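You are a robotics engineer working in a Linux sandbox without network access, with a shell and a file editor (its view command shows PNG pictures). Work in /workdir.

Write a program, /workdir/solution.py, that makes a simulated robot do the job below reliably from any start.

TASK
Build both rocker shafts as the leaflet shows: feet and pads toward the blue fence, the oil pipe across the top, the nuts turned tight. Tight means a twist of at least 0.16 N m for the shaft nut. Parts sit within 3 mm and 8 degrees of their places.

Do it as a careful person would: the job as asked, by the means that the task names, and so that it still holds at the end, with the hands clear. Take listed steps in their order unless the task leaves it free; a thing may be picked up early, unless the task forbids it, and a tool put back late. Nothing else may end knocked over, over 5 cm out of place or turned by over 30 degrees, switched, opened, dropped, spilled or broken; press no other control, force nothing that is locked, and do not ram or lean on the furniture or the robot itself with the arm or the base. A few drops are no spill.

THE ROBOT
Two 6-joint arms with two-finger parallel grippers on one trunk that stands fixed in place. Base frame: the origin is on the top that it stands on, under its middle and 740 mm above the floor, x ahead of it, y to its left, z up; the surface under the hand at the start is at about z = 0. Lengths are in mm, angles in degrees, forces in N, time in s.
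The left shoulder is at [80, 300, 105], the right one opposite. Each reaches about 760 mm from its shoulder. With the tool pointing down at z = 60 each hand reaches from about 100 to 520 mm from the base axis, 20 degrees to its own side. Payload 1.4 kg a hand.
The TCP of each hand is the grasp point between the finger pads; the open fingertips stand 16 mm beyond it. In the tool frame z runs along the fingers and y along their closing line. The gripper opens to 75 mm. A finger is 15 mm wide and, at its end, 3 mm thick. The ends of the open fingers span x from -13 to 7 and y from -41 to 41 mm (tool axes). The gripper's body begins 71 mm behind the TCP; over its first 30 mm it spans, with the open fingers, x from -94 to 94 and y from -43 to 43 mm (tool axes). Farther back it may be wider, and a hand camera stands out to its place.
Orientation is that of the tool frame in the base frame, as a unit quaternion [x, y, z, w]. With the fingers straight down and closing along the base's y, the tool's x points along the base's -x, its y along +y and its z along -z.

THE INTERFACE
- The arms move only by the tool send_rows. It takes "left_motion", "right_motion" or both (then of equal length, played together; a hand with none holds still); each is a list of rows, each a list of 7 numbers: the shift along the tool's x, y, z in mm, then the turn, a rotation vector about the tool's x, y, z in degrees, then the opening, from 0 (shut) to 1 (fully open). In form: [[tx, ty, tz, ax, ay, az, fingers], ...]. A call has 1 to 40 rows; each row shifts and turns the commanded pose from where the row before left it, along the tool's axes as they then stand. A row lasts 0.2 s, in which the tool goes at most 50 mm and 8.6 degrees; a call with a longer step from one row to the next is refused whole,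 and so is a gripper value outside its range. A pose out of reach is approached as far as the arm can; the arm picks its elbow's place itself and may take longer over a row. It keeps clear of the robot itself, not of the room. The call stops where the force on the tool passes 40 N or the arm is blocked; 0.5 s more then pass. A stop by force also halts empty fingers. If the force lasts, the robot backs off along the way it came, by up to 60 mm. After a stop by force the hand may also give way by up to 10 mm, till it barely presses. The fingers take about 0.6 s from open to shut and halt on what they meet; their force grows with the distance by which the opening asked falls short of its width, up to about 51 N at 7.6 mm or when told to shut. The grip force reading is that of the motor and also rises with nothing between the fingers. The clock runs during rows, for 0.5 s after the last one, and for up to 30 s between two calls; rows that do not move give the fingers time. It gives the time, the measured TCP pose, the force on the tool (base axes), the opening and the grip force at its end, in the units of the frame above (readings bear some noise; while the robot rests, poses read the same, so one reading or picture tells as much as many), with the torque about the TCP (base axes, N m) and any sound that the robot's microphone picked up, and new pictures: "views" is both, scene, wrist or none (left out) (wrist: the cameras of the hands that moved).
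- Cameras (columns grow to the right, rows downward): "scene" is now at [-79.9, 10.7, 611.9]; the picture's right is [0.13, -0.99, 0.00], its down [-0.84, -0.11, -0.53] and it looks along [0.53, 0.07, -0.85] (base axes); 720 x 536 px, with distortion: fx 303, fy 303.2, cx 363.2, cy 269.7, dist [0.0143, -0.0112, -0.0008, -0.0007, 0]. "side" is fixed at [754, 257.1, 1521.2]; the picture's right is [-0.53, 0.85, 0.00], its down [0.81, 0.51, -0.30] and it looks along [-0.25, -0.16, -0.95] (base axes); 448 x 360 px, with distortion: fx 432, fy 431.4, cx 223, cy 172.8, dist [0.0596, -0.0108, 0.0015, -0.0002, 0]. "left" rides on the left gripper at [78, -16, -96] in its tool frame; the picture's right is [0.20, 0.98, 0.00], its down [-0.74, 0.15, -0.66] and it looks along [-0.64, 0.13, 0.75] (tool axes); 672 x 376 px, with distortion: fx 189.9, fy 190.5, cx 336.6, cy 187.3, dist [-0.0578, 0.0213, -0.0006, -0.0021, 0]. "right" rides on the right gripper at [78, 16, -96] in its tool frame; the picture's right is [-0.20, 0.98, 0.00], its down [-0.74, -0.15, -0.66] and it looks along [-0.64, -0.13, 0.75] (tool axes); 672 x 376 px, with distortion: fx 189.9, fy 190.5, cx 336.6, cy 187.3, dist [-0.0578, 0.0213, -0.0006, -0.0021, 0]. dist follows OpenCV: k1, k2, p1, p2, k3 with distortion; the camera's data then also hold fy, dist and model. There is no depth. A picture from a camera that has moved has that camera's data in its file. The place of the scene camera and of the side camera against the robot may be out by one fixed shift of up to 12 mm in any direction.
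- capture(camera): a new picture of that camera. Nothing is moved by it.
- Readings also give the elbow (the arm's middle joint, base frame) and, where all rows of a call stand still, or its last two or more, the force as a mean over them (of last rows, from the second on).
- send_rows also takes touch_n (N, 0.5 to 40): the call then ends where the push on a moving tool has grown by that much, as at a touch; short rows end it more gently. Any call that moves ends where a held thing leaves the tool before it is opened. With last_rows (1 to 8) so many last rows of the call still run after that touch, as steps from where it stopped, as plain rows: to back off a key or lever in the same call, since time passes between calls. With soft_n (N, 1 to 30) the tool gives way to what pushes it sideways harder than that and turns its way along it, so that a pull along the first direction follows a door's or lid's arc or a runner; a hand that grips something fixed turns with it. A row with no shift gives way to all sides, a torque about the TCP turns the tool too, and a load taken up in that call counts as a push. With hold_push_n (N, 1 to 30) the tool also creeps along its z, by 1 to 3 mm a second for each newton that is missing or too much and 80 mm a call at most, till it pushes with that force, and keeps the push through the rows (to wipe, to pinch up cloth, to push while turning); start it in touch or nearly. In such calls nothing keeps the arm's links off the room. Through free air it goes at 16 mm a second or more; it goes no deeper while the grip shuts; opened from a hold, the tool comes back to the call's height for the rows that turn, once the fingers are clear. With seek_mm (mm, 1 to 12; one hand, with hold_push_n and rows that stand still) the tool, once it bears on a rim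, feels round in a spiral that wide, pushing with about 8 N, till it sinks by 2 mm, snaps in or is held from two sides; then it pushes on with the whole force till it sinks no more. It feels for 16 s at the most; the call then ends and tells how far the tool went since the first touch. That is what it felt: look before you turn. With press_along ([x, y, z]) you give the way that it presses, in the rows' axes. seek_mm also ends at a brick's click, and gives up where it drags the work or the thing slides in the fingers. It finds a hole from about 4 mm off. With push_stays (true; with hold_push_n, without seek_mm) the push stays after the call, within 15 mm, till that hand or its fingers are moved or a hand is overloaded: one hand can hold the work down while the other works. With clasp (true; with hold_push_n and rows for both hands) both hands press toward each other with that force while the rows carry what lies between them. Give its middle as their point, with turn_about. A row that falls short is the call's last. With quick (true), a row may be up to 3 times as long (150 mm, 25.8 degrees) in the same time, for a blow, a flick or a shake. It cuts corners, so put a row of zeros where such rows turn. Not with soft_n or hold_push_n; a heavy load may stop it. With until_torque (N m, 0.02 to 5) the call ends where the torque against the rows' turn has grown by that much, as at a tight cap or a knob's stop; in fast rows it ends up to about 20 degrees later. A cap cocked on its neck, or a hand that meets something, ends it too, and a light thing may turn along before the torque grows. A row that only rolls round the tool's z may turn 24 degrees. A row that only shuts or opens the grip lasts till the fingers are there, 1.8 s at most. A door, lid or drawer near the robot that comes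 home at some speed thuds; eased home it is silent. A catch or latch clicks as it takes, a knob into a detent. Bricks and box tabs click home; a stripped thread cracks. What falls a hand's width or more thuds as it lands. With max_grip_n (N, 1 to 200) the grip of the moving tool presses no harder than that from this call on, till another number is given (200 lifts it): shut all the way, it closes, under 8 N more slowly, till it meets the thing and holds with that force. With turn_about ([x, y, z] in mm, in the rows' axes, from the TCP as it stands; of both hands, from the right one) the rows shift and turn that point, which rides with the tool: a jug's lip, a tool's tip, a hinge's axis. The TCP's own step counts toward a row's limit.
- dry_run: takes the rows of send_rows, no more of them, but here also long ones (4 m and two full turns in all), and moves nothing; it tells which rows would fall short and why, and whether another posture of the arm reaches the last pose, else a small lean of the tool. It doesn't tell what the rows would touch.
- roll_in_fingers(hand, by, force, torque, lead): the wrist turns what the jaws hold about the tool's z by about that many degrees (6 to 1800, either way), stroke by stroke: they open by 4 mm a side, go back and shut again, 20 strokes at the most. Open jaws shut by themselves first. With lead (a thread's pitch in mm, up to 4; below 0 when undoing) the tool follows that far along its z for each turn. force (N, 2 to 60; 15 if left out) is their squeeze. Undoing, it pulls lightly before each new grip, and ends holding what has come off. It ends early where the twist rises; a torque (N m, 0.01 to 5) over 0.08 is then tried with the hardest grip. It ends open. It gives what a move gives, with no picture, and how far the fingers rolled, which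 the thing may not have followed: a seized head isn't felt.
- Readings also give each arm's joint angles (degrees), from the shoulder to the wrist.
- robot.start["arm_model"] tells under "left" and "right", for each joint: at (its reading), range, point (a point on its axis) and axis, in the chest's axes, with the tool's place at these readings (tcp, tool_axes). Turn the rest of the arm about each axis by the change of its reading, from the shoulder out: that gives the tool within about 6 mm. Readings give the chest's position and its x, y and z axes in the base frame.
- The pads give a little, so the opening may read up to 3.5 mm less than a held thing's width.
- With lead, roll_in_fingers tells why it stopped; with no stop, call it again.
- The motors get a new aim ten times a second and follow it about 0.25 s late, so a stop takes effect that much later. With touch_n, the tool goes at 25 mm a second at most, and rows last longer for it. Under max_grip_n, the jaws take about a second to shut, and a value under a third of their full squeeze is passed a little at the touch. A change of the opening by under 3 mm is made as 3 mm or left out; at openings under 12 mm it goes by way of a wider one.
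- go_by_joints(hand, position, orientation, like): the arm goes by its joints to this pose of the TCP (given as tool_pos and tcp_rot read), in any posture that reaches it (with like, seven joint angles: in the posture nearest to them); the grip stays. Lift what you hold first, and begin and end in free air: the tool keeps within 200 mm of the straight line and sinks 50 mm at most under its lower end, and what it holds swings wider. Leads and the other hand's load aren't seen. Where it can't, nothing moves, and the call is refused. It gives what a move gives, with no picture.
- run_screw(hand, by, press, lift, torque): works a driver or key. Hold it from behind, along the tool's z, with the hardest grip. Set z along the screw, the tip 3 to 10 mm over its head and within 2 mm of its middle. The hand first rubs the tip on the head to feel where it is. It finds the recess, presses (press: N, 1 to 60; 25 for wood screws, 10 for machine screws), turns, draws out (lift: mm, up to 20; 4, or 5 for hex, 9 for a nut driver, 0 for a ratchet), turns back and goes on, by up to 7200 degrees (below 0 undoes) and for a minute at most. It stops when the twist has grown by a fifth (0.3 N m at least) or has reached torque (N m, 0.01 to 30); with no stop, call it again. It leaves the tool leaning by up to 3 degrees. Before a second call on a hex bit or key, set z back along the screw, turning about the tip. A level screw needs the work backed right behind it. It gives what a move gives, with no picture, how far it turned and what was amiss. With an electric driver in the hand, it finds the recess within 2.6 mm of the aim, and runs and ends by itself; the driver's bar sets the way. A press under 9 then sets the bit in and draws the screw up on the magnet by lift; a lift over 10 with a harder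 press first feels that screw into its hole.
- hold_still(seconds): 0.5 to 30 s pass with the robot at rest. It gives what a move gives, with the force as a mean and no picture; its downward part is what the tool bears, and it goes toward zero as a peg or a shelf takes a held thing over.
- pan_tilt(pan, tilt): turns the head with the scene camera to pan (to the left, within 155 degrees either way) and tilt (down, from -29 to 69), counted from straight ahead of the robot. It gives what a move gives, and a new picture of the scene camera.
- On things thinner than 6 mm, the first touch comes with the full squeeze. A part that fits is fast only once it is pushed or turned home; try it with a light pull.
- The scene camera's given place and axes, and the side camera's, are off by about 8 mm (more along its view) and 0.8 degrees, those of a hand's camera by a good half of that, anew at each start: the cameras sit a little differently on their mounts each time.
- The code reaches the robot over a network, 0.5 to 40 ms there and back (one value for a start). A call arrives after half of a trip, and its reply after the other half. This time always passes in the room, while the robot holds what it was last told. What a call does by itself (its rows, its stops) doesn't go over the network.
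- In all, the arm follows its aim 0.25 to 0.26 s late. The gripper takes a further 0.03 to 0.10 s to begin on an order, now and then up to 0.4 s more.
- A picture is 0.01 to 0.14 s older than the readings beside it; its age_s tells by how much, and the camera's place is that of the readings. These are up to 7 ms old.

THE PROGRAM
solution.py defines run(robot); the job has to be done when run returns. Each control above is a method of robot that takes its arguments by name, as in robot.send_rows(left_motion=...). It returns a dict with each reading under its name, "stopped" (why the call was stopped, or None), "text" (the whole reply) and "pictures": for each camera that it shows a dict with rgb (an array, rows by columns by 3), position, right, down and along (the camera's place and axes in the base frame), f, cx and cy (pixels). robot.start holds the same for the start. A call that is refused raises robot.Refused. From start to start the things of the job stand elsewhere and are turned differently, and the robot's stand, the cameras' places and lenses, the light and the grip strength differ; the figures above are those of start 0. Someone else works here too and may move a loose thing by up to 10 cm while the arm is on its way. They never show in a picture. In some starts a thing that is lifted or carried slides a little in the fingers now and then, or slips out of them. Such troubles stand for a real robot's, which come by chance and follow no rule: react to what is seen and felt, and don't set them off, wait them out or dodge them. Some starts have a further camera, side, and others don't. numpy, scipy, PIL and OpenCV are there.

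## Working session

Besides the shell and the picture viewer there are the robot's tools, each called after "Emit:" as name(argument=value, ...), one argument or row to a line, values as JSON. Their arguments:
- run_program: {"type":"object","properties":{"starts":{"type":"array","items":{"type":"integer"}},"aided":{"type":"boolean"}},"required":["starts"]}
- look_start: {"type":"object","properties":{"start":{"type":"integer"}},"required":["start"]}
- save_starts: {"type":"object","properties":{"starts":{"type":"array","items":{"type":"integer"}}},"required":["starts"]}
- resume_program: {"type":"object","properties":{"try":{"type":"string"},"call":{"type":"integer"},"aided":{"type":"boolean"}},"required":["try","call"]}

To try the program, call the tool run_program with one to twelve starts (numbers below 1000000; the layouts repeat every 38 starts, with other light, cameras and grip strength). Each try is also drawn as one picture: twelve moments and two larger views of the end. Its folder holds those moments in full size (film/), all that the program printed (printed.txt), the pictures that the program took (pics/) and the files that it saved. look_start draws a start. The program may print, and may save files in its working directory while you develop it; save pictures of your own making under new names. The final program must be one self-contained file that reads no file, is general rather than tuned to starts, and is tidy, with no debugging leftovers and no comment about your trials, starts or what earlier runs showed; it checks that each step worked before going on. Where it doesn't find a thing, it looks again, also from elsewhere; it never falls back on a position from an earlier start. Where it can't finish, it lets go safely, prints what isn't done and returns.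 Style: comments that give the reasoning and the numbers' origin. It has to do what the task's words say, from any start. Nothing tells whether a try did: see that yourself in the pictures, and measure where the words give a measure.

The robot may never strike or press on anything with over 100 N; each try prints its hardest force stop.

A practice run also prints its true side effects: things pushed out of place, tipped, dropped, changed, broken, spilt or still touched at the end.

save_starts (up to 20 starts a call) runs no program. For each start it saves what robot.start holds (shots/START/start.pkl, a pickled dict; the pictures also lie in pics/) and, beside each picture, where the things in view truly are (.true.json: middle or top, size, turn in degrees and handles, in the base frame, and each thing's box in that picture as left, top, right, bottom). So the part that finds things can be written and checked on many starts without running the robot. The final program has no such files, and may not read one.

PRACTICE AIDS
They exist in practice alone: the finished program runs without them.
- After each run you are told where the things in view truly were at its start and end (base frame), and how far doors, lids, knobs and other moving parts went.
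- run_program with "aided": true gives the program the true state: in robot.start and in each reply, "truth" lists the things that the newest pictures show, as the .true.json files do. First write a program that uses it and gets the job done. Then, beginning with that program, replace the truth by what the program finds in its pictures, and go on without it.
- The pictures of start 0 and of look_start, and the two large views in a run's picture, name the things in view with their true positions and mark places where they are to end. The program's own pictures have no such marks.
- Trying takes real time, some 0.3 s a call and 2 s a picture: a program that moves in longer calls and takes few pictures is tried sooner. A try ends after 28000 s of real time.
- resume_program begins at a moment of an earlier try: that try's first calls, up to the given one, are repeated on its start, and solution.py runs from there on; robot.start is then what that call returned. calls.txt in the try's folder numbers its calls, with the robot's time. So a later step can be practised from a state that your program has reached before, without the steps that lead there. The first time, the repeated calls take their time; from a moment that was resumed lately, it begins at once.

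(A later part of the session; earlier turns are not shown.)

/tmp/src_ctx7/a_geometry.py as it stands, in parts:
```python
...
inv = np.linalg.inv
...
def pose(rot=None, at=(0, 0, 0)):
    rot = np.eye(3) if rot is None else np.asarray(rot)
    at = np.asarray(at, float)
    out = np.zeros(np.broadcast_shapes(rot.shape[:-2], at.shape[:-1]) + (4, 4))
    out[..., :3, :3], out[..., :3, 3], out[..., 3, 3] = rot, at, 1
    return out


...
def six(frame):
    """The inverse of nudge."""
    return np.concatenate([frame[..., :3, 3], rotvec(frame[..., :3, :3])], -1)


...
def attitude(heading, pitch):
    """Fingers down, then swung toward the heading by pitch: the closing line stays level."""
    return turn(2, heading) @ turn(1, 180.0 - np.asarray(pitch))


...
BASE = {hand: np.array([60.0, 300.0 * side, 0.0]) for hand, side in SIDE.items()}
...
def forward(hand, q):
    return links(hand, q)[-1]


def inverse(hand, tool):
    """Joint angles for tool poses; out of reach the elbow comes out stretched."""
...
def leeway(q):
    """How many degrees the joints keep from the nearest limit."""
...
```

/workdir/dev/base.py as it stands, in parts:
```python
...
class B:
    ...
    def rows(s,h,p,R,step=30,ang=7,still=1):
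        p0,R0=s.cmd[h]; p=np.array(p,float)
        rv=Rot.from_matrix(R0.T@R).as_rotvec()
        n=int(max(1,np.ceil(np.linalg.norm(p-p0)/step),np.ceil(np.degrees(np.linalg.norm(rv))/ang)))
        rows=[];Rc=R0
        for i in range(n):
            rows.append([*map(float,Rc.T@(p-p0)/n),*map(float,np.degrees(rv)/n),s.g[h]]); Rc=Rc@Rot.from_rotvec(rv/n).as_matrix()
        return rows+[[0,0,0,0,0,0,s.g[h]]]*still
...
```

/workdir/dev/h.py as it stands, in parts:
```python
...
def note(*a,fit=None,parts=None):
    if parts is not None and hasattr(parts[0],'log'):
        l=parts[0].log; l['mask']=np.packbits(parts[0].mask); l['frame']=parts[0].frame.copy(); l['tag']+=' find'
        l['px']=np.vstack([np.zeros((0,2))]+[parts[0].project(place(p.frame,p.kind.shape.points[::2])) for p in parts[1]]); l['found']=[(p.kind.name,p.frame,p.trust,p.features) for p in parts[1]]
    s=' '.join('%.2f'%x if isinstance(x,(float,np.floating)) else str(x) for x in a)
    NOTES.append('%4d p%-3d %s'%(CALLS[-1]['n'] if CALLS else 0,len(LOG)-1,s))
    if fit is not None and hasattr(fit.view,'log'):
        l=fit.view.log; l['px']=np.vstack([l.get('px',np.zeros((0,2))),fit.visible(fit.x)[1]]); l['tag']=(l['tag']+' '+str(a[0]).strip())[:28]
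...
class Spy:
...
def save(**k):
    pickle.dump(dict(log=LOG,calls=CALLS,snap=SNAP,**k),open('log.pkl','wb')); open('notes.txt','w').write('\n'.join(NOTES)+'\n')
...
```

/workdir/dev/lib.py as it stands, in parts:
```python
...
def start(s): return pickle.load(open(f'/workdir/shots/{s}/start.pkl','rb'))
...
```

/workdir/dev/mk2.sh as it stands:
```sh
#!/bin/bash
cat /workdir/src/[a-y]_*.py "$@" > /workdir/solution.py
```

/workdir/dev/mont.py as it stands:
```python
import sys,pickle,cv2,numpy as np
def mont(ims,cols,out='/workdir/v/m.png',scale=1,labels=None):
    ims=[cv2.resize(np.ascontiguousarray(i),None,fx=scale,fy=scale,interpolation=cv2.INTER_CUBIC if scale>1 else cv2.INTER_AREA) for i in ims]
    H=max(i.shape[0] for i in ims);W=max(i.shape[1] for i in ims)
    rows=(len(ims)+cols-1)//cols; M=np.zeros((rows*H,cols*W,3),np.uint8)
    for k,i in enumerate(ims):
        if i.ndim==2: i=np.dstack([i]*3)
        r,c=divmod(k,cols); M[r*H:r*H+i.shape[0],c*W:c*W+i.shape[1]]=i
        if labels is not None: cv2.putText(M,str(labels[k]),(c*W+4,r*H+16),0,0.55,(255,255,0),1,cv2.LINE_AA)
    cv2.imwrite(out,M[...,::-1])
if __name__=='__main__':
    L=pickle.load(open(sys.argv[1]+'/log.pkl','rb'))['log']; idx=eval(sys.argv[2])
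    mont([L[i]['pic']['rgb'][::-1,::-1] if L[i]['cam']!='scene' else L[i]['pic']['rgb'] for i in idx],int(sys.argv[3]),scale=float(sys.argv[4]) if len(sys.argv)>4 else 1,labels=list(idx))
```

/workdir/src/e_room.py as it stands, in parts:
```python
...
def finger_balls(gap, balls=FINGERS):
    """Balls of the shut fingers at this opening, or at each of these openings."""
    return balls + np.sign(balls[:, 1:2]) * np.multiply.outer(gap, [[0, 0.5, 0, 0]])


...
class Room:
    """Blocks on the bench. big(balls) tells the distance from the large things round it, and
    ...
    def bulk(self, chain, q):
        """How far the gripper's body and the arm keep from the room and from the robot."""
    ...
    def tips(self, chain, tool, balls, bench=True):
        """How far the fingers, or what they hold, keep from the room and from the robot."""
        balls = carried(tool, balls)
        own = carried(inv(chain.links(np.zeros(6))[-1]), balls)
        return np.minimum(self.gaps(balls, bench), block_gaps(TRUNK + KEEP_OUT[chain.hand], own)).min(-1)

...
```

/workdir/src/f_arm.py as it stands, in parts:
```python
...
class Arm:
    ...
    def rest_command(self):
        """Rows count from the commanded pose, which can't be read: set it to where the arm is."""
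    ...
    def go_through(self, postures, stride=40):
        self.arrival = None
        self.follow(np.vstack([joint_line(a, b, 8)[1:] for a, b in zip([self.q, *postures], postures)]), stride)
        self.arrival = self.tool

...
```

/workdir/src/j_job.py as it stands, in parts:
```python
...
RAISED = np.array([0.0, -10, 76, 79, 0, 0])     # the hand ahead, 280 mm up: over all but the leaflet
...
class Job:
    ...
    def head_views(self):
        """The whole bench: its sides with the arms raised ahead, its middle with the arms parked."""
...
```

```bash
cd /workdir; cat src/j_job.py
```

```text
# ----------------------------------------------------------------------------
# The job.
# ----------------------------------------------------------------------------
# The leaflet's steps, each for the IN and the EX shaft.
LAYERS = [(PEDESTAL, PEDESTAL), (WASHER, WASHER), (INLET, EXHAUST), (SLEEVE, SLEEVE),
          (INLET, EXHAUST), (WASHER, WASHER), (PEDESTAL, PEDESTAL), (PIPE,), (NUT, NUT)]
STEPS = [(kind, shaft) for layer in LAYERS for shaft, kind in enumerate(layer)]
ROCKERS = (INLET, EXHAUST)
RAISED = np.array([0.0, -10, 76, 79, 0, 0])     # the hand ahead, 280 mm up: over all but the leaflet
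ASKEW = 4.0         # a rocker that is turned by more is set true; 8 degrees are allowed
GOOD = 13.0         # a mark from which a part is taken straight to its shaft; the best is 25
SHIFT_COST = 12.0   # what shifting it first takes off the mark
TRIES = 10
first = itemgetter(0)


class Work:
    """The fixture, and the parts that are on it so far."""

    def __init__(self, fixture):
        self.fixture, self.fitted, self.tops = fixture, [], [SEAT_Z, SEAT_Z]

    def seat(self, kind, shaft):
        return self.fixture @ flat(0 if kind is PIPE else SHAFT_X[shaft], 0, self.tops[shaft])

    def needs(self, kind):
        return sum(k is kind for k, _ in STEPS[len(self.fitted):])

    def add(self, part, shaft):
        self.fitted.append(part)
        for k in (0, 1) if part.kind is PIPE else (shaft,):
            self.tops[k] += part.kind.height

    def blocks(self):
        return (fixture_blocks(self.fixture) + [b for x in SHAFT_X for b in shaft_blocks(self.fixture, x)]
                + [b for part in self.fitted for b in part.kind.blocks(part.frame)])

    def blockers(self, frame=np.eye(4), without=None):
        """The fitted parts and, last, the fixture, with their poses in this frame."""
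        return [(shape, inv(frame) @ at) for shape, at in
                [(part.kind.shape, part.frame) for part in self.fitted if part is not without]
                + [(fixture_shape(), self.fixture)]]

    def sight(self, arm, view, search=((2, 800, 1.0),)):
        """Correct the arm by the fixture's edges in a picture of its camera; tells whether it could."""
        blockers = self.blockers(self.fixture)[:-1]
        if arm.kind is not None:
            blockers.append((arm.kind.shape, inv(self.fixture) @ arm.part))
        fit = arm.sight(view, fixture_shape(self.tops), self.fixture, blockers=blockers, search=search)
        note("  fixture", fit.x[:6], fit.support, fit.count, fit=fit)
        good = fit.support > FOUND + 0.05 and fit.count > 40
        if good:
            arm.learn(fit)
        return good

    def measure(self, arm, part, spread=1.0, least=FOUND):
        """How far a part is off its seat (x, y, z, yaw), or None if a picture doesn't show it there."""
        view, kind = arm.look(), part.kind
        self.sight(arm, view)
        camera, blockers = inv(view.frame) @ part.frame, self.blockers(part.frame, part)
        fit = Fit(view, kind.shape, lambda x: camera @ flat(*np.moveaxis(x, -1, 0)),
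                  [0.6, 0.6, spread, 25 if kind is NUT else 9 if kind in ROCKERS else 1], blockers)
        fit.search(((1.5, 3000, 1.0),)).refine(CLOSE_WIDTHS)
        # The edges of a thin washer are much like those of the part under it; its brass isn't.
        doubt = colour_doubt(Part(kind, part.frame @ flat(*fit.x)), view, against_bench(view),
                             in_sight(inv(camera)[:3, 3], kind.face, blockers))
        note("  seated", kind.name, part.frame[2, 3], fit.x, fit.support, fit.count, "colour", doubt, fit=fit)
        return fit.x if fit.support > least and (kind is not WASHER or doubt < 0.2) else None


class Job:
    def __init__(self, robot):
        self.robot = robot
        self.arms = {hand: Hand(robot, hand) for hand in SIDE}
        self.work, self.bench, self.busy, self.head_error = None, None, None, np.eye(4)
        self.setbacks = []
        self.lost_at = {}       # for each kind that has given trouble: where the part was last known
        self.last_place = None  # the same for the part in work

    def room(self, without=None):
        """What is there to keep clear of."""
        return Room(self.work.blocks() + [b for part in self.bench.parts if part is not without
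                                          for b in part.kind.blocks(part.frame)], self.bench.big, self.setbacks)

    def airspace(self):
        """The room for travelling: loose parts may have been moved, so all the bench is kept clear of."""
        return Room(self.work.blocks() + [post(0, 0, 2000, 28)], self.bench.big)

    def use(self, arm):
        """One arm works at a time, and the other is parked."""
        if self.busy not in (None, arm):
            self.busy.travel(PARKING[self.busy.hand], self.airspace(), self.busy.load_balls())
        if arm not in (None, self.busy):
            arm.command = None      # a stop of the other arm may have reset it
        self.busy = arm
        return arm

    # Looking round.
    def head_view(self, pan, tilt):
        return self.without_arms(View(self.robot.pan_tilt(pan=pan, tilt=tilt)["pictures"]["scene"]))

    def without_arms(self, view, own=None):
        """The view with the robot masked; own is the arm that carries the camera."""
        view.cover_blocks(TRUNK[1:])
        for arm in self.arms.values():
            if arm is own:
                view.cover_balls(arm.balls()[len(body_balls(arm.hand)):])
            else:
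                view.cover_balls(arm.balls() + (0, 0, 0, 8))
                view.cover(place(inv(view.frame) @ arm.tool, finger_balls(arm.gap + 20)[:, :3]))
        return view

    def head_views(self):
        """The whole bench: its sides with the arms raised ahead, its middle with the arms parked."""
        self.use(None)
        for arm in self.arms.values():
            arm.command = None
            arm.go_through([np.r_[arm.q[0], RAISED[1:]], RAISED])
        sides = [self.head_view(pan, 55) for pan in (60, -60)]
        for arm in self.arms.values():
            arm.command = None
            arm.go_through([np.r_[PARKING[arm.hand][0], RAISED[1:]], PARKING[arm.hand]])
        return [self.head_view(pan, tilt) for pan, tilt in ((0, 55), (30, 50), (-30, 50))] + sides

    def overlook(self, views):
        self.bench.unseen[:] = 1
        for view in views:
            view.frame = view.frame @ self.head_error
            view.cover_blocks(self.work.blocks())
            self.bench.map_things(view)
        for view in views:
            self.bench.take_in(view, 4.0)

    def take_in(self, arm, view):
        view.cover_blocks(self.work.blocks())
        self.bench.take_in(self.without_arms(view, arm), 2.8)

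    def prepare(self):
        """Find the fixture, learn where the arms truly are, and find the parts."""
        support = 0.0
        # As they stand at first, the upper arms hide other parts of the bench than later.
        sides = [self.head_view(pan, 55) for pan in (60, -60)]
        for _ in range(2):
            views = self.head_views() + sides
            for view in views:
                if support < 0.6:
                    found = find_fixture(view)
                    note("find", found[0], found[1][:2, 3] if found[0] else "")
                    if found[0] > support:
                        support, fixture, self.head_error = found
            if support > 0.4:
                break
        else:
            raise Trouble("the fixture isn't in sight")
        self.work, self.bench = Work(fixture), Bench(fixture)
        self.overlook(views)
        for arm in self.arms.values():
            self.calibrate(arm)
        self.survey()

    def calibrate(self, arm):
        """Look at the fixture from five postures, each time that in which the arm is least sure."""
        points = place(self.work.fixture, np.array([(x, y, z) for x in (-110, 0, 100)
                                                    for y, z in ((-40, 17), (27, 145), (27, 17), (-12, 90))], float))
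        postures, quality = lookouts(arm, self.airspace(), points, 5, np.ones(12), self.work.blockers(), 45)
        shown = (quality > 0).sum(1)
        postures, good = list(postures[shown >= min(8, np.sort(shown)[-10:].min())]), 0
        note("calibrate", arm.hand, len(postures))
        for _ in range(min(9, len(postures))):
            marks = ([np.trace(arm.chain.doubt(q)[:3, :3]) for q in postures] if good else
                     -norm((postures - np.median(postures, 0)) * JOINT_TRAVEL, axis=1))
            self.use(arm).travel(postures.pop(np.argmax(marks)), self.airspace())
            view = arm.look()
            good += self.work.sight(arm, view, ((3, 1000, 1.2), (1.5, 600, 0.4)) if good else (
                (6, 4000, 1.2), (4, 2000, 0.5), (2.5, 1500, 0.25), (1.5, 1000, 0.1)))
            if good > 2:
                self.take_in(arm, view)
            if good == 5:
                return
        if not good:
            raise Trouble("the %s hand's camera doesn't find the fixture" % arm.hand)

    def turn_camera_on(self, points, sizes, weights, blockers, move=False):
        """Bring a hand camera to where it shows most of these balls, with move to a new point of
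        view; gives that arm."""
        best = (-1.0, None, None)
        for arm in sorted(self.arms.values(), key=lambda arm: arm is not self.busy):
            postures, quality = lookouts(arm, self.airspace(), points, sizes, weights, blockers)
            # Short ways are preferred, and so is the arm that is out already.
            ways = norm((postures - arm.q) * JOINT_TRAVEL, axis=1)
            marks = quality @ weights * (1 if arm is self.busy else 0.7) / (1 + ways / 3000 + 0.15 * (ways > 0))
            eyes = (arm.chain.tool(postures) @ arm.mount)[:, :3, 3]
            marks[norm(eyes - eyes[0], axis=1) < 90] *= not move
            if marks.max() > best[0]:
                best = (marks.max(), arm, postures[marks.argmax()])
            if best[0] > 0.75 * weights.sum():
                break
        _, arm, posture = best
        note("lookout", arm.hand, best[0] / weights.sum(), norm((posture - arm.q) * JOINT_TRAVEL))
        if (posture != arm.q).any():
            self.use(arm).travel(posture, self.airspace())
        if arm.opening < FULL_GAP:
            self.use(arm).grip(FULL_GAP)
        return arm

    def survey(self, kind=None):
        """Look round with the hands till the parts that are still needed, or those of one kind, are
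        known for sure."""
        bench = self.bench
        needed = {k: self.work.needs(k) for k in KINDS}
        cells = BENCH[::4, ::4].reshape(-1, 3) + (0, 0, 10)
        cells = cells[(block_gaps(self.work.blocks() + TRUNK, np.c_[cells, 0 * cells[:, 0]]) > 5)
                      & bench.has_room(cells) & (cells[:, 0] > 20)
                      & (np.min([norm(cells - b, axis=1) for b in BASE.values()], 0) < 800)]
        for _ in range(14):
            seen = Counter(part.kind for part in bench.parts)
            sure = Counter(part.kind for part in bench.parts if part.trust >= 1)
            open_kinds = [k for k in ([kind] if kind else KINDS) if sure[k] != needed[k]]
            doubtful = [part for part in bench.parts if part.trust < 1 or sure[part.kind] > needed[part.kind]]
            note("survey", [(k.name[:3], seen[k], sure[k], needed[k]) for k in open_kinds])
            if not open_kinds:
                break
            discs = np.vstack([np.zeros((0, 3))] + [part.outline() for part in doubtful])
            points = np.vstack([cells, np.c_[discs[:, :2], np.full(len(discs), 15)]])
            # Missing parts are sought near the work first; a doubtful part counts like 60 such cells.
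            near = 1 / (1 + (norm(cells - self.work.fixture[:3, 3], axis=1) / 480) ** 6)
            weights = np.r_[near * (1.5 if any(seen[k] < needed[k] for k in open_kinds) else 0.05),
                            [(60 if part.kind in open_kinds else 10) * min(part.trust, 1) ** 3 / len(part.kind.discs)
                             for part in doubtful for _ in part.kind.discs]]
            weights = weights * bench.look_up(bench.unseen, points)
            arm = self.turn_camera_on(points, np.r_[np.full(len(cells), 20), discs[:, 2] + 10], weights,
                                      self.work.blockers(), True)
            view = arm.look()
            self.work.sight(arm, view)
            self.take_in(arm, view)

    def examine(self, kind, spots):
        """Look closely from two sides for a part that lies in any way at one of these spots."""
        points = np.vstack([np.c_[circle(x, y, 0.7 * kind.radius, 6), np.full(6, z + 12)] for x, y, z in spots])
        shots = []
        for move in (False, True):
            arm = self.turn_camera_on(points, 18, np.ones(len(points)), self.work.blockers(), move)
            shots.append((arm, self.without_arms(arm.look(), arm)))
            self.work.sight(*shots[-1])
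        views = [view for _, view in shots]
        evidence, part = find_fallen(views, kind, spots, self.work)
        note("examine", kind.name, spots[0], evidence, *([] if part is None else ["at", part.frame[:3, 3], "lean", lean_of(part.frame), "yaw", yaw_of(part.frame), np.array(part.features) * 10]), parts=(views[1], [] if part is None else [part]))
        for view in views:
            view.cover_blocks(self.work.blocks())
            self.bench.take_in(view, 2.8)
        # A piece of another part may look like it, but then that one explains more.
        if part is not None and all(fit_twice(views, other.kind, other.frame, ())[0] < evidence + 2
                                    for other in self.bench.parts if other.kind is not kind and other.overlaps(part)):
            self.bench.parts = without_doubles([part] + self.bench.parts)

    def hiding_places(self, kind):
        """Where a fallen part may be: near where it was lost, on the fixture's plate, anywhere."""
        known = self.work.blocks() + TRUNK + [block(pose(at=base), -45, 45, -110, 110, 9) for base in BASE.values()]
        for reach in (250, 2000):
            for _ in range(5):
                spot = self.bench.stray(known, self.lost_at[kind], reach, kind.radius)
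                if spot is not None:
                    known.append(post(*spot[:2], 15 + kind.radius / 2, 9))
                    yield [spot]
            if reach < 2000:
                for side in (-1, 1):
                    yield place(self.work.fixture, np.array([(side * x, -10, PLATE[5]) for x in (20, 65, 110)]))
                self.survey(kind)

    def seek(self, kind):
        """Look for a part that is lacking; tells whether all of its kind are there then."""
        def complete():
            return sum(part.kind is kind and part.trust >= 0.8 for part in self.bench.parts) >= self.work.needs(kind)

        for spots in () if complete() else self.hiding_places(kind):
            if not complete():
                self.examine(kind, spots)
            if complete():
                break
        return complete()

    # Planning.
    def free_spots(self, kind, without, count):
        """Poses on the bench with room all round for a part of this kind."""
        draw = np.random.default_rng(len(self.work.fitted))
        spots = np.c_[draw.uniform(120, 520, 2000), draw.uniform(-450, 450, 2000), np.zeros(2000),
                      np.full(2000, (norm(kind.discs[:, :2], axis=1) + kind.discs[:, 2]).max())]
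        gaps = self.room(without).gaps(spots, bench=False)
        spots = spots[(gaps > 22) & self.bench.is_bare(spots)][:count]
        return flat(*spots[:, :3].T, draw.uniform(0, 360, len(spots)))

    def plan_fit(self, part, seat, shaft):
        """The best way to take a part straight to its seat; shaft holds each arm's shaft_marks.

        Gives a mark, the arm, the turn that it takes the part by, the hold, the pose on the shaft and
        the drop.
        """
        kind, ways = part.kind, [(-np.inf,)]
        for arm, (fits, drops) in shaft.items() if lean_of(part.frame) < 1 else ():
            marks = bench_marks(arm.chain, self.room(part), kind, part.frame[None], fits.max(0))[0]
            if kind is WASHER and part.frame[2, 3] > 0:
                # The rack runs along the fence; closing aslant would pinch it.
                marks[np.abs(wrap(kind.turns + yaw_of(inv(seat) @ part.frame), 90)) > 18] = -np.inf
            mark, k = best_of(marks.max(0) + fits.max(0) + (arm is self.busy))
            i = fits[:, k].argmax()
            ways.append((mark, arm, kind.turns[marks[:, k].argmax()], kind.holds[k],
                         seat @ flat(0, 0, 0, kind.turns[i]), drops[i, k]))
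        return max(ways, key=first)

    def plan_shift(self, part, shaft):
        """The best way to move a part to where it can be taken well: a mark, the arm, the pinches,
        the number of the one to use, and the goal."""
        kind, room, pinches = part.kind, self.room(part), Pinches(part)
        spots = self.free_spots(kind, part, 150 if len(kind.turns) < 3 else 40)
        onward = np.max([(bench_marks(arm.chain, room, kind, spots, fits.max(0)) + fits.max(0)).max((1, 2))
                         for arm, (fits, _) in shaft.items()], 0)
        best = np.argsort(-onward)[:30]
        ways = [(*best_shift(arm.chain, room, part, pinches, spots[best], onward[best]), arm) for arm in shaft]
        mark, k, goal, arm = max(ways, key=first)
        return mark - SHIFT_COST, arm, pinches, k, goal

    # Doing.
    def candidates(self, kind):
        """The parts of this kind that can be trusted most."""
        self.survey(kind)
        # One that has fallen may look upright and yet lie on its back.
        for part in list(self.bench.parts) if kind in self.lost_at else ():
            if part.kind is kind and 0.8 <= part.trust < EXAMINED:
                self.examine(kind, [part.frame[:3, 3]])
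        parts = [part for part in self.bench.parts if part.kind is kind]
        if not parts:
            raise Trouble("no %s is in sight" % kind.name)
        return [part for part in parts if part.trust >= min(1, max(other.trust for other in parts))]

    def put_on(self, kind, seat):
        """Bring a part to its shaft, by way of a better place on the bench where that is needed."""
        for _ in range(6):
            parts = self.candidates(kind)
            shaft = {arm: shaft_marks(arm.chain, self.room(), kind, seat) for arm in self.arms.values()}
            ideal = max(fits.max() for fits, _ in shaft.values())
            if not np.isfinite(ideal):
                raise Trouble("the seat of the %s can't be reached" % kind.name)
            shaft = {arm: (fits - ideal, drops) for arm, (fits, drops) in shaft.items()}
            ways = [(*self.plan_fit(part, seat, shaft), part, True) for part in parts]
            note("plan", kind.name, [round(w[0]) if np.isfinite(w[0]) else None for w in ways])
            if max(ways, key=first)[0] < GOOD:
                ways += [(*self.plan_shift(part, shaft), part, False) for part in parts]
            mark, *way, part, direct = max(ways, key=first)
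            self.bench.parts.remove(part)
            self.last_place = part.frame[:3, 3]
            if not np.isfinite(mark):
                raise Trouble("no %s can be reached" % kind.name)
            if direct:
                arm, turn_by, hold, goal, drop = way
                note("  chosen", mark, arm.hand, part.frame[:2, 3], "pitch", hold.pitch, "heading", heading_of(hold.tool), "to", goal[:2, 3], yaw_of(goal), "drop", drop)
                self.use(arm).take(part, turn_by, hold, self.airspace())
                self.last_place = seat[:3, 3]
                return arm.thread(self.work, goal, drop, self.airspace())
            arm, *way = way
            note("  shift", mark, arm.hand, part.frame[:2, 3], "lean", lean_of(part.frame), "tool", (part.frame @ way[0].tools[way[1]])[2, :3].round(2), "at", way[0].tools[way[1]][:3, 3], "skew", six(way[0].tools[way[1]] @ inv(way[0].held[way[1]]))[3:], "gap", way[0].gaps[way[1]], "to", way[2][:3, 3], "lean", lean_of(way[2]))
            self.last_place = place(self.use(arm).shift(part, *way, self.airspace()), kind.centre[None])[0] * (1, 1, 0)
            self.examine(kind, [self.last_place])
        raise Trouble("the %s can't be got into a good grip" % kind.name)

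    def inspect(self, part):
        """How far a part is off its seat, or None if it isn't there from two points of view."""
        kind = part.kind
        if kind is NUT:     # it may be anywhere on its thread
            part = Part(NUT, shifted(part.frame, (0, 0, 8)))
        rims = kind.shape.points[(kind.shape.radii == 0) & (kind.shape.points[:, 2] > kind.height / 2)]
        # A rocker's turn shows in its ends.
        weights = 1 + (kind in ROCKERS) * np.abs(rims[:, 0]) / 10
        for move in (False, True):
            arm = self.turn_camera_on(place(part.frame, rims), 4, weights, self.work.blockers(without=part), move)
            off = self.work.measure(arm, part, 5 if kind is NUT else 1)
            if off is not None and (kind is NUT or abs(off[2]) < 2.5):
                return off
        return None

    def push(self, tools, starts, gap):
        """Push a part on its shaft, in the best of these ways."""
        def marks(arm):
            poses = (starts, stand_off(starts)) + (tools,) * (gap < PASSING_GAP)
            return np.min([comfort(arm.chain, self.room(), at, max(gap, 30)) for at in poses], 0)

        mark, k, arm = max(((*best_of(marks(arm) + 3 * (arm is self.busy)), arm) for arm in self.arms.values()),
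                           key=first)
        if not np.isfinite(mark):
            raise Trouble("the fingers can't get at the shaft")
        self.use(arm).push(self.work, tools[k], starts[k], gap, self.airspace())

    def bring_home(self, part):
        """A part that slides down its shaft may cock and hang there. Gives how far off its seat it ends."""
        off = self.inspect(part)
        for along in (0, -6, 6) if part.kind not in (PIPE, NUT) else ():
            if off is None:
                self.push(*pressing(part.frame, part.kind, along))
                off = self.inspect(part)
        if off is None:
            raise Trouble("the %s isn't on its seat" % part.kind.name)
        return off

    def set_true(self, part, off):
        """A rocker is free on its shaft and may turn as it slides down."""
        for _ in range(3):
            if off is not None and abs(off[3]) > ASKEW:
                self.push(*squaring(part.frame))
                off = self.inspect(part)
        return off

    def tighten(self, seat):
        ways = {arm: widest_swing(arm.chain, self.room(), seat) for arm in self.arms.values()}
        arm = max(ways, key=lambda arm: ways[arm][0])
        note("  swing", arm.hand, ways[arm][0], ways[arm][1].pitch, ways[arm][2])
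        twist = self.use(arm).tighten(self.work, seat, *ways[arm][1:], self.airspace())
        print("A nut is tight, at %.2f N m." % twist)

    def recover(self):
        """Get the hand clear and empty; what it still holds goes back to where it lay."""
        arm = self.busy
        if arm is None:
            return
        if arm.bound_for is not None:
            self.setbacks.append((arm.hand, arm.chain.tool(arm.bound_for)))
        if arm.kind is not None:
            self.last_place = (arm.source if arm.grips() else arm.part)[:3, 3]
        if arm.kind is None or not arm.grips():
            arm.let_go(max(LET_GO, arm.opening - arm.width))
        arm.back_out()
        if arm.kind is not None:
            arm.set_down(arm.source, self.airspace())

    def step(self, kind, shaft):
        """One step of the leaflet. After any trouble the bench is looked at anew."""
        part, on = Part(kind, self.work.seat(kind, shaft)), False
        self.last_place = part.frame[:3, 3] + (100, 0, 0)
        for tries in range(TRIES):
            try:
                if tries:
                    self.recover()
                    self.lost_at[kind] = self.last_place * (1, 1, 0)
                    self.overlook(self.head_views())
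                    # What was let go at the shaft and lies nowhere else, hangs on it.
                    on = norm((self.last_place - part.frame[:3, 3])[:2]) < 20
                    if not on or self.inspect(part) is None:
                        on &= not self.seek(kind)
                if not on:
                    self.put_on(kind, part.frame)
                self.bring_home(part)
                if kind is NUT:
                    self.tighten(part.frame)
                self.work.add(part, shaft)
                return
            except Trouble as trouble:
                print("Trying again, as %s." % trouble)
                note("TROUBLE", trouble)
        raise Trouble("the %s couldn't be fitted" % kind.name)

    def check_rockers(self):
        """Set all the rockers true; gives those that aren't."""
        askew = []
        for part in [part for part in self.work.fitted if part.kind in ROCKERS]:
            try:
                off = self.set_true(part, self.inspect(part))
            except Trouble as trouble:
                note("TROUBLE", trouble)
                off = None
                self.recover()
            if off is None or abs(off[3]) > 7:
                askew.append(part)
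        return askew


def run(robot):
    job = Job(robot)
    try:
        job.prepare()
        for kind, shaft in STEPS:
            if (kind, shaft) == (NUT, 0):
                job.check_rockers()     # while nothing clamps them
            job.step(kind, shaft)
        for part in job.check_rockers():
            print("Not done: an %s couldn't be set true." % part.kind.name)
    except Trouble as trouble:
        left = STEPS[len(job.work.fitted) if job.work else 0:]
        print("Stopped, as %s. Not fitted: %s." % (trouble, ", ".join(kind.name for kind, _ in left)))
    try:
        job.recover()
        job.use(None)
    except Trouble as trouble:
        print("The arm isn't parked, as %s." % trouble)
```

```bash
cd /workdir; grep -E "DROP|TROUBLE|examine|shift|SNAP" runs/028_start76/notes.txt | cut -c1-190 | head -70; cat dev/keep4.py | head -40; cat dev/ed.py
```

```text
  67 p4   SNAP 67 0 clock [183.4]
  67 p4     shift 20.48 left [ 128.8 -139.9] lean 0.00 tool [-0.2  0.  -1. ] at [-0.   1.9 20.8] skew [ 0.  -0.  -0.1] gap 70.00 to [352.8 429.8   0. ] lean 0.00
  95 p8   examine pedestal [353.5 422.7   0. ] 51.93 at [351.3 424.7   0. ] lean 0.00 yaw -142.94 [7.2 0.  0. ]
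 106 p11  DROP pedestal [357.8 295.6  90.9] 84.71
 106 p11  TROUBLE dropped on purpose
 130 p19  examine pedestal [346.3 385.    0. ] 55.22 at [346. 385.   0.] lean 0.00 yaw -144.43 [7.8 0.  0. ]
 136 p21  examine pedestal [ 274.4 -342.9    0. ] 49.78 at [ 274.3 -342.7    0. ] lean 0.00 yaw -13.53 [6.6 0.  0. ]
 140 p23  examine pedestal [ 547.3 -184.7    0. ] 37.86 at [ 549.1 -184.3    0. ] lean 0.00 yaw 27.32 [6. 0. 0.]
 144 p25  examine pedestal [ 174.4 -229.5    0. ] 8.00
 169 p31  SNAP 169 1 clock [458.0]
 187 p40  examine pedestal [ 209.2 -278.2    0. ] 48.66 at [ 209.1 -276.9    0. ] lean 0.00 yaw -102.02 [7.1 0.  0. ]
 200 p43  DROP pedestal [ 301.3 -266.8   96.3] 65.56
 200 p43  TROUBLE dropped on purpose
 223 p50  examine pedestal [ 298.2 -171.9    0. ] 53.74 at [ 301.9 -172.7   -0. ] lean 0.00 yaw -173.70 [7.3 0.  0. ]
 255 p56  SNAP 255 2 clock [691.8]
 269 p59  DROP washer [449.1 -66.   87.1] 91.25
 269 p59  TROUBLE dropped on purpose
 292 p66  examine washer [445. -70.   0.] 8.00
 296 p68  examine washer [450. -38.   0.] 8.00
 300 p70  examine washer [ 440. -110.    0.] 34.53 at [ 444.3 -128.5   12.1] lean 0.00 yaw -120.00 [ 8.6 10.   0. ]
 304 p72  examine washer [ 335. -235.    0.] 8.00
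 308 p74  examine washer [470. -50.   0.] 8.00
 312 p76  examine washer [341.8  67.7  11.7] 8.00
 316 p78  examine washer [342.1  27.7  11.7] 8.00
 353 p94  examine washer [ -15.  -136.7    0. ] 8.00
 357 p96  examine washer [-35.7 -44.3   0. ] 8.00
 357 p96  TROUBLE no clear way for the right arm
 380 p103 examine washer [457.5 -62.5   0. ] 8.00
 384 p105 examine washer [341.8  67.7  11.7] 8.00
 388 p107 examine washer [342.1  27.7  11.7] 8.00
 424 p123 examine washer [749. 276.   0.] 8.00
 427 p123 TROUBLE the left arm fell short
 431 p123 TROUBLE the left arm fell short
 453 p130 examine washer [450.  -62.9   0. ] 8.00
 456 p132 examine washer [440. -40.   0.] 8.00
 460 p134 examine washer [470. -50.   0.] 8.00
 464 p136 examine washer [ 440. -110.    0.] 34.30 at [ 444.  -127.8   11.5] lean 0.00 yaw -150.04 [ 8.4 10.   0. ]
 468 p138 examine washer [464. -12.   0.] 8.00
 472 p140 examine washer [341.8  67.7  11.7] 8.00
 476 p142 examine washer [342.1  27.7  11.7] 8.00
 514 p158 examine washer [464. 108.   0.] 8.00
 518 p160 examine washer [465. -85.   0.] 33.33 at [ 444.  -128.6   11. ] lean 0.00 yaw -120.02 [ 8.5 10.   0. ]
 524 p162 examine washer [ 346.7 -326.7    0. ] 8.00
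 529 p164 examine washer [738. 254.   0.] 8.00
 529 p164 TROUBLE no clear way for the left arm
 551 p171 examine washer [472.5 -37.5   0. ] 8.00
 558 p173 examine washer [ 430. -150.    0.] 35.85 at [ 446.5 -129.2   10.1] lean 0.00 yaw -15.03 [ 8.6 10.   0. ]
 562 p175 examine washer [480. -60.   0.] 8.00
 566 p177 examine washer [446.7 -66.7   0. ] 8.00
 606 p193 examine washer [ 443.5 -252.1   12. ] 44.45 at [ 444.2 -253.    11.9] lean 0.00 yaw -15.00 [8.7 0.  0. ]
 609 p195 examine washer [ 444.3 -314.9   12. ] 43.33 at [ 444.6 -314.5   12.7] lean 0.00 yaw -165.00 [8.7 0.  0. ]
 644 p201 SNAP 644 3 clock [1840.2]
 688 p218 DROP washer [ 433.1 -231.6   82.2] 87.93
 688 p218 TROUBLE dropped on purpose
 711 p225 examine washer [ 485. -194.    0.] 45.19 at [ 495.1 -197.2    0. ] lean 0.00 yaw 179.97 [8.8 0.  0. ]
 715 p227 examine washer [447.1 -67.1   0. ] 8.00
 719 p229 examine washer [ 330. -240.    0.] 8.00
 725 p231 examine washer [453.3 -33.3   0. ] 8.00
 728 p233 examine washer [460. -90.   0.] 30.30 at [ 444.1 -127.9   10.5] lean 0.00 yaw -30.03 [ 8.5 10.   0. ]
 732 p235 examine washer [341.8  67.7  11.7] 8.00
 736 p237 examine washer [342.1  27.7  11.7] 8.00
 774 p253 examine washer [ 193.3 -566.7    0. ] 8.00
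 778 p255 examine washer [ -53.7 -162.6    0. ] 8.00
 782 p257 examine washer [ -68.4 -243.2    0. ] 8.00
 786 p259 examine washer [-25.  -47.5   0. ] 8.00
 790 p261 examine washer [ -77.5 -202.5    0. ] 8.00
 849 p281 SNAP 849 4 clock [2436.8]
 864 p284 TROUBLE the left arm fell short
 887 p291 examine inlet rocker [282.7 296.4   0. ] 29.61 at [272.1 247.9   0. ] lean 0.00 yaw 49.66 [5.2 0.  1.5]
 891 p293 examine inlet rocker [575.7 -15.4   0. ] 47.03 at [577.  -15.4   0. ] lean 0.00 yaw 168.16 [6.7 0.  0. ]
from keep import *
nb=31
def g(Q):
    sh,el,wr,pv,T,_=ch.links(Q); AB=arm_balls(ch,Q); E=np.concatenate([AB[:,:nb],carried(T,finger_balls(75)[::2])],1)
    return np.array([block_gaps([post(60,300,60,140),(60,300,1,0,25,85,15,70)],E).min(1),segment_gaps(sh,el,E).min(1)-50,block_gaps(MAST,np.concatenate([AB,E],1)).min(1)-5])
G=g(q); m=G.min(0); print(np.percentile(m,(0,10,50,75,90,95,98,100)).round())
im=np.full((700,900,3),255,np.uint8)
GF=g(FREE).min(0)
for a,c in zip(FREE,GF):
    if c>5: cv2.circle(im,(int((a[2]-70)*9),int(690-a[3]*7)),2,(180,180,180),-1)
for a,c in zip(q,m): cv2.circle(im,(int((a[2]-70)*9),int(690-a[3]*7)),4,(0,0,255) if c>5 else (0,160,0),-1)
for x in range(70,170,10): cv2.putText(im,str(x),((x-70)*9,695),0,0.4,(0,0,0))
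for y in range(0,100,10): cv2.putText(im,str(y),(0,690-y*7),0,0.4,(0,0,0))
cv2.imwrite('../v/m.png',im)
for i in np.argsort(-m)[:25]: print(q[i].round(),forward('left',q[i])[:3,3].round(),G[:,i].round())
def sub(f,a,b):
    f='/workdir/'+f; s=open(f).read(); assert s.count(a)==1,(f,a,s.count(a)); open(f,'w').write(s.replace(a,b))
def cut(f,a,b,new):
    "replace from the start of a up to (not including) b"
    f='/workdir/'+f; s=open(f).read(); assert s.count(a)==1,(f,a,s.count(a)); i=s.index(a); j=s.index(b,i+1) if b else len(s); open(f,'w').write(s[:i]+new+s[j:])
```

View /workdir/start0/pics/000_side.png

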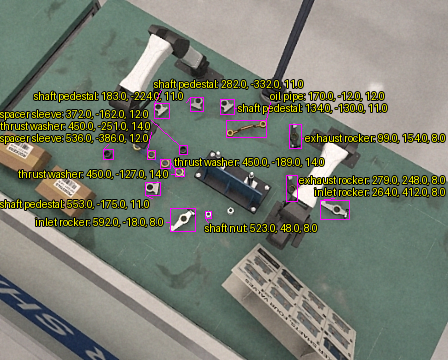

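```bash
cd /workdir; grep -l dry_run dev/*.py; cat dev/keep.py; for f in $(grep -l "dry_run" dev/e*.py | tail -2); do echo "== $f"; cat $f; done; cat dev/lib.py
```

```text
dev/e16.py
dev/e3.py
dev/h.py
from lib import *
import re
from collections import Counter
O=pickle.load(open('../runs/023_start0/log.pkl','rb'))['out']; B=[];FREE=[];why=Counter()
for m,Q,t in O:
    g=re.search(r'\(row (\d+): ([^;]*); short by ([\d.]+) mm',t)
    if not g: why['none']+=1; FREE+=list(Q[8:]); continue
    why[g.group(2)]+=1; k=int(g.group(1))-1
    if 'body' not in g.group(2) or k<9: continue
    FREE+=list(Q[8:k-1]); f=float(g.group(3))/8; B.append((m,Q[k]-f*(Q[k]-Q[k-1])))
M=np.array([b[0] for b in B]); q=np.array([b[1] for b in B]); FREE=np.array(FREE); ch=Chain('left')
if __name__=='__main__':
    print(why)
    sh,el,wr,pv,T,_=ch.links(q); E=arm_balls(ch,q); nb=len(body_balls('left')); Fi=carried(T,finger_balls(75))
    G=dict(body_base=block_gaps([post(60,300,48,140)],E[:,:nb]),body_up=segment_gaps(sh,el,E[:,:nb])-36,fing_base=block_gaps([post(60,300,48,140)],Fi),all_mast=block_gaps(MAST,E),fing_mast=block_gaps(MAST,Fi),wrist_up=segment_gaps(sh,el,E[:,nb+8:])-36)
    g=np.array([v.min(1) for v in G.values()]); 
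    for i,k in enumerate(G):
        s=g.argmin(0)==i
        if s.any(): print(k,s.sum(),np.percentile(g[i,s],(0,5,25,50,75,95,100)).round(),Counter(G[k][s].argmin(1).tolist()).most_common(6))
    print(nb,body_balls('left')[20:])
== dev/e16.py
def run(robot):
    job=Job(Spy(robot)); job.head_views(); arm=job.arms['left']; arm.command=None
    arm.go_through([np.r_[100,RAISED[1:]],RAISED]); arm.rest_command(); rng=np.random.default_rng(int(robot.start['left_tool_pos'][2]*10)); out=[]; t0=time.time()
    room=Room([]); ch=arm.chain
    while len(out)<420 and time.time()-t0<500:
        mode=len(out)%3; c=np.array([0,0,0.]) if mode==2 else BASE['left']
        a=np.radians(rng.uniform(-10,100) if mode==2 else rng.uniform(-110,80)); u=np.array([np.cos(a),np.sin(a),0]); z=rng.choice([rng.uniform(8,60),rng.uniform(60,220)])
        R=attitude(rng.uniform(-180,180),rng.uniform(5,50)); r=np.linspace(270,30,31)
        T=pose(R,c+u*r[:,None]+(0,0,z)); q=inverse('left',T); ok=leeway(q)>0.5
        n=np.argmin(np.r_[ok,False])
        if n<8: continue
        q=q[:n]; cl=room.bulk(ch,q)
        if cl[0]<45 or cl.min()>22: continue
        lead=np.linspace(arm.command,q[0],10)[1:]
        if room.bulk(ch,lead).min()<35: continue
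        Q=np.vstack([arm.command,lead,q[1:]]); P=forward('left',Q); rows=np.c_[six(inv(P[:-1])@P[1:]),np.ones(len(Q)-1)]
        try: r=robot.dry_run(left_motion=rows.tolist())
        except robot.Refused as e: note('refused',e); continue
        out.append((mode,Q[1:],r['text']))
    save(out=out); print(len(out),time.time()-t0)
== dev/e3.py

import pickle,time
np.set_printoptions(suppress=True,linewidth=170,precision=2)
def run(robot):
    log=[]; rng=np.random.default_rng(1)
    def rd(r,h): return pose(Rotation.from_quat(r[h+'_tcp_rot']).as_matrix(),r[h+'_tool_pos'])
    for h in ('left','right'):
        s=SIDE[h]
        cmd=pose(attitude(0,30),(330,330*s,260))
        r=robot.go_by_joints(hand=h,position=list(cmd[:3,3]),orientation=list(Rotation.from_matrix(cmd[:3,:3]).as_quat()))
        if h=='left':
            print(r['text']); d=robot.dry_run(left_motion=[[0,0,0,0,0,0,1]]); print(d.keys()); print(d['text'])
            d=robot.dry_run(left_motion=[[0,0,900,0,0,0,1]]); print(d['text'])
        def goq(q,still=0,tag=''):
            nonlocal cmd,r
            q0=inverse(h,cmd)[0]; n=int(max(1,np.abs(q-q0).max()/4+1)); rows=[]
            for T in forward(h,q0+(q-q0)*np.arange(1,n+1)[:,None]/n):
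                D=inv(cmd)@T; rows.append([*D[:3,3],*rotvec(D[:3,:3]),1.0]); cmd=T
            rows+=[[0,0,0,0,0,0,1.0]]*still
            t=time.time(); r=robot.send_rows(**{h+'_motion':[list(map(float,x)) for x in rows]})
            log.append(dict(h=h,tag=tag,qc=q.copy(),q=inverse(h,rd(r,h))[0],qr=r[h+'_joint angles'],F=r[h+'_wrist_force'],T=r[h+'_wrist_torque'],clock=r['clock'],real=time.time()-t,n=len(rows),stop=r['stopped']))
        for P in (pose(attitude(0,30),(330,330*s,260)),pose(attitude(60*s,20),(200,480*s,60)),pose(attitude(90*s,45),(60,850*s,150))):
            q=inverse(h,P)[0]
            if P[1,3]*s>800: goq(inverse(h,pose(attitude(90*s,35),(60,560*s,200)))[0])
            goq(q,1,'far')
            for step in [0.3]*10+[-0.3]*20+[1.0,1.0,1.0,1.0,1.0,1.0,-3,-3,3]:
                q=q+step*np.array([1,-1,1,1,1,1]); goq(q,0,'step')
            for k in range(3): goq(q,4,'rest')
    pickle.dump(log,open('log.pkl','wb'))
import glob,pickle,json,sys,time
for _f in sorted(glob.glob('/workdir/src/[a-y]_*.py')): exec(compile(open(_f).read(),_f,'exec'))
sys.path.insert(0,'/workdir/dev')
from mont import mont
from edge import draw
np.set_printoptions(suppress=True,linewidth=170,precision=2)
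def start(s): return pickle.load(open(f'/workdir/shots/{s}/start.pkl','rb'))
ALLT=pickle.load(open('/workdir/dev/allt.pkl','rb'))
class FakeRobot:
    Refused=Exception
    def __init__(s,start): s.start=start
def put(arm,pic,lag=None):
    """set an offline arm to the posture at which the picture was taken"""
    v=View(pic); m=inverse(arm.hand,v.frame@inv(nominal_mount(arm.hand))); arm.chain.moved(norm((m-arm.motors)*JOINT_TRAVEL)); arm.motors=m
    arm.play=BACKLASH*np.clip((lag-m)/0.5,-1,1) if lag is not None else 0*m; arm.q=m-arm.play
    v.cover_gripper(arm.mount,arm.gap); v.frame=arm.tool@arm.mount; return v

def unpack(l):
    if 'jpg' in l['pic'] and 'rgb' not in l['pic']: l['pic']['rgb']=cv2.imdecode(l['pic']['jpg'],1)
    return l
def logview(l):
    v=View(unpack(l)['pic'])
    if l['cam']!='scene': v.cover_gripper(l['mount'],l['gap'])
    if 'frame' in l: v.frame=l['frame']
    if 'mask' in l: v.mask=np.unpackbits(l['mask'])[:v.mask.size].reshape(v.mask.shape)
    return v
def note(*a,**k): pass
```

```bash
cd /workdir/dev; cat > e20.py <<'EOF'
def run(robot):
    job=Job(Spy(robot)); job.head_views(); arm=job.arms['right']; arm.command=None
    arm.go_through([np.r_[-100,RAISED[1:]],RAISED,np.r_[40,RAISED[1:]]]); arm.rest_command(); rng=np.random.default_rng(int(robot.start['left_tool_pos'][2]*10)); out=[]; t0=time.time()
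    room=Room([]); ch=arm.chain
    while len(out)<700 and time.time()-t0<400:
        mode=len(out)%2
        z=rng.choice([rng.uniform(8,40),rng.uniform(8,40),rng.uniform(40,150)])
        R=attitude(rng.uniform(-30,200),rng.uniform(5,50)); r=np.linspace(270,30,31)
        if mode: a=np.radians(rng.uniform(-80,60)); P=BASE['left']+np.array([np.cos(a),np.sin(a),0])*r[:,None]+(0,0,z)
        else: P=np.c_[r-10,rng.uniform(40,260)+0*r,z+0*r]
        T=pose(R,P); q=inverse('right',T); ok=leeway(q)>0.5
        if not ok.any(): continue
        i0=ok.argmax(); n=np.argmin(np.r_[ok[i0:],False])
        if n<6: continue
        q=q[i0:i0+n]; cl=room.bulk(ch,q)
        if cl[0]<40 or min(cl.min(),room.tips(ch,forward('right',q),finger_balls(75),False).min())>30: continue
        lead=np.linspace(arm.command,q[0],10)[1:]
        if room.bulk(ch,lead).min()<35: continue
        Q=np.vstack([arm.command,lead,q[1:]]); P=forward('right',Q); rows=np.c_[six(inv(P[:-1])@P[1:]),np.ones(len(Q)-1)]
        try: r=robot.dry_run(right_motion=rows.tolist())
        except robot.Refused as e: note('refused',e); continue
        out.append((mode,Q[1:],r['text']))
    save(out=out); print(len(out),time.time()-t0)
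EOF
./mk2.sh h.py e20.py
```

```text
(no output)
```

Emit:
run_program(
  starts=[0],
)

```text
start 0: the program ran to its end; ended at 50 s after 716 calls; force stops 0; side effects: none; picture: runs/029_start0/film.png
truly, at the start (base frame, mm): shaft pedestal middle [134.0, -130.0, 11.0], turned -16.0 degrees; thrust washer middle [450.0, -127.0, 14.0], turned -90.0 degrees; inlet rocker middle [592.0, -18.0, 8.0], turned 168.0 degrees; spacer sleeve middle [536.0, -386.0, 12.0], turned -102.0 degrees; inlet rocker middle [264.0, 412.0, 8.0], turned 99.0 degrees; thrust washer middle [450.0, -189.0, 14.0], turned -90.0 degrees; shaft pedestal middle [183.0, -224.0, 11.0], turned -79.0 degrees; shaft pedestal middle [553.0, -175.0, 11.0], turned 27.0 degrees; thrust washer middle [450.0, -251.0, 14.0], turned -90.0 degrees; exhaust rocker middle [99.0, 154.0, 8.0], turned 36.0 degrees; spacer sleeve middle [372.0, -162.0, 12.0], turned 86.0 degrees; exhaust rocker middle [279.0, 248.0, 8.0], turned 47.0 degrees; thrust washer middle [450.0, -313.0, 14.0], turned -90.0 degrees; shaft pedestal middle [282.0, -332.0, 11.0], turned -14.0 degrees; oil pipe middle [170.0, -12.0, 12.0], turned 139.0 degrees; shaft nut middle [523.0, 48.0, 8.0], turned -61.0 degrees
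truly, at the end (base frame, mm): shaft pedestal middle [134.0, -130.0, 11.0], turned -16.0 degrees; thrust washer middle [450.0, -127.0, 14.0], turned -90.0 degrees; inlet rocker middle [592.0, -18.0, 8.0], turned 168.0 degrees; spacer sleeve middle [536.0, -386.0, 12.0], turned -102.0 degrees; inlet rocker middle [264.0, 412.0, 8.0], turned 99.0 degrees; thrust washer middle [450.0, -189.0, 14.0], turned -90.0 degrees; shaft pedestal middle [183.0, -224.0, 11.0], turned -79.0 degrees; shaft pedestal middle [553.0, -175.0, 11.0], turned 27.0 degrees; thrust washer middle [450.0, -251.0, 14.0], turned -90.0 degrees; exhaust rocker middle [99.0, 154.0, 8.0], turned 36.0 degrees; spacer sleeve middle [372.0, -162.0, 12.0], turned 86.0 degrees; exhaust rocker middle [279.0, 248.0, 8.0], turned 47.0 degrees; thrust washer middle [450.0, -313.0, 14.0], turned -90.0 degrees; shaft pedestal middle [282.0, -332.0, 11.0], turned -14.0 degrees; oil pipe middle [170.0, -12.0, 12.0], turned 139.0 degrees; shaft nut middle [523.0, 48.0, 8.0], turned -61.0 degrees
700 88.0537657737732
```

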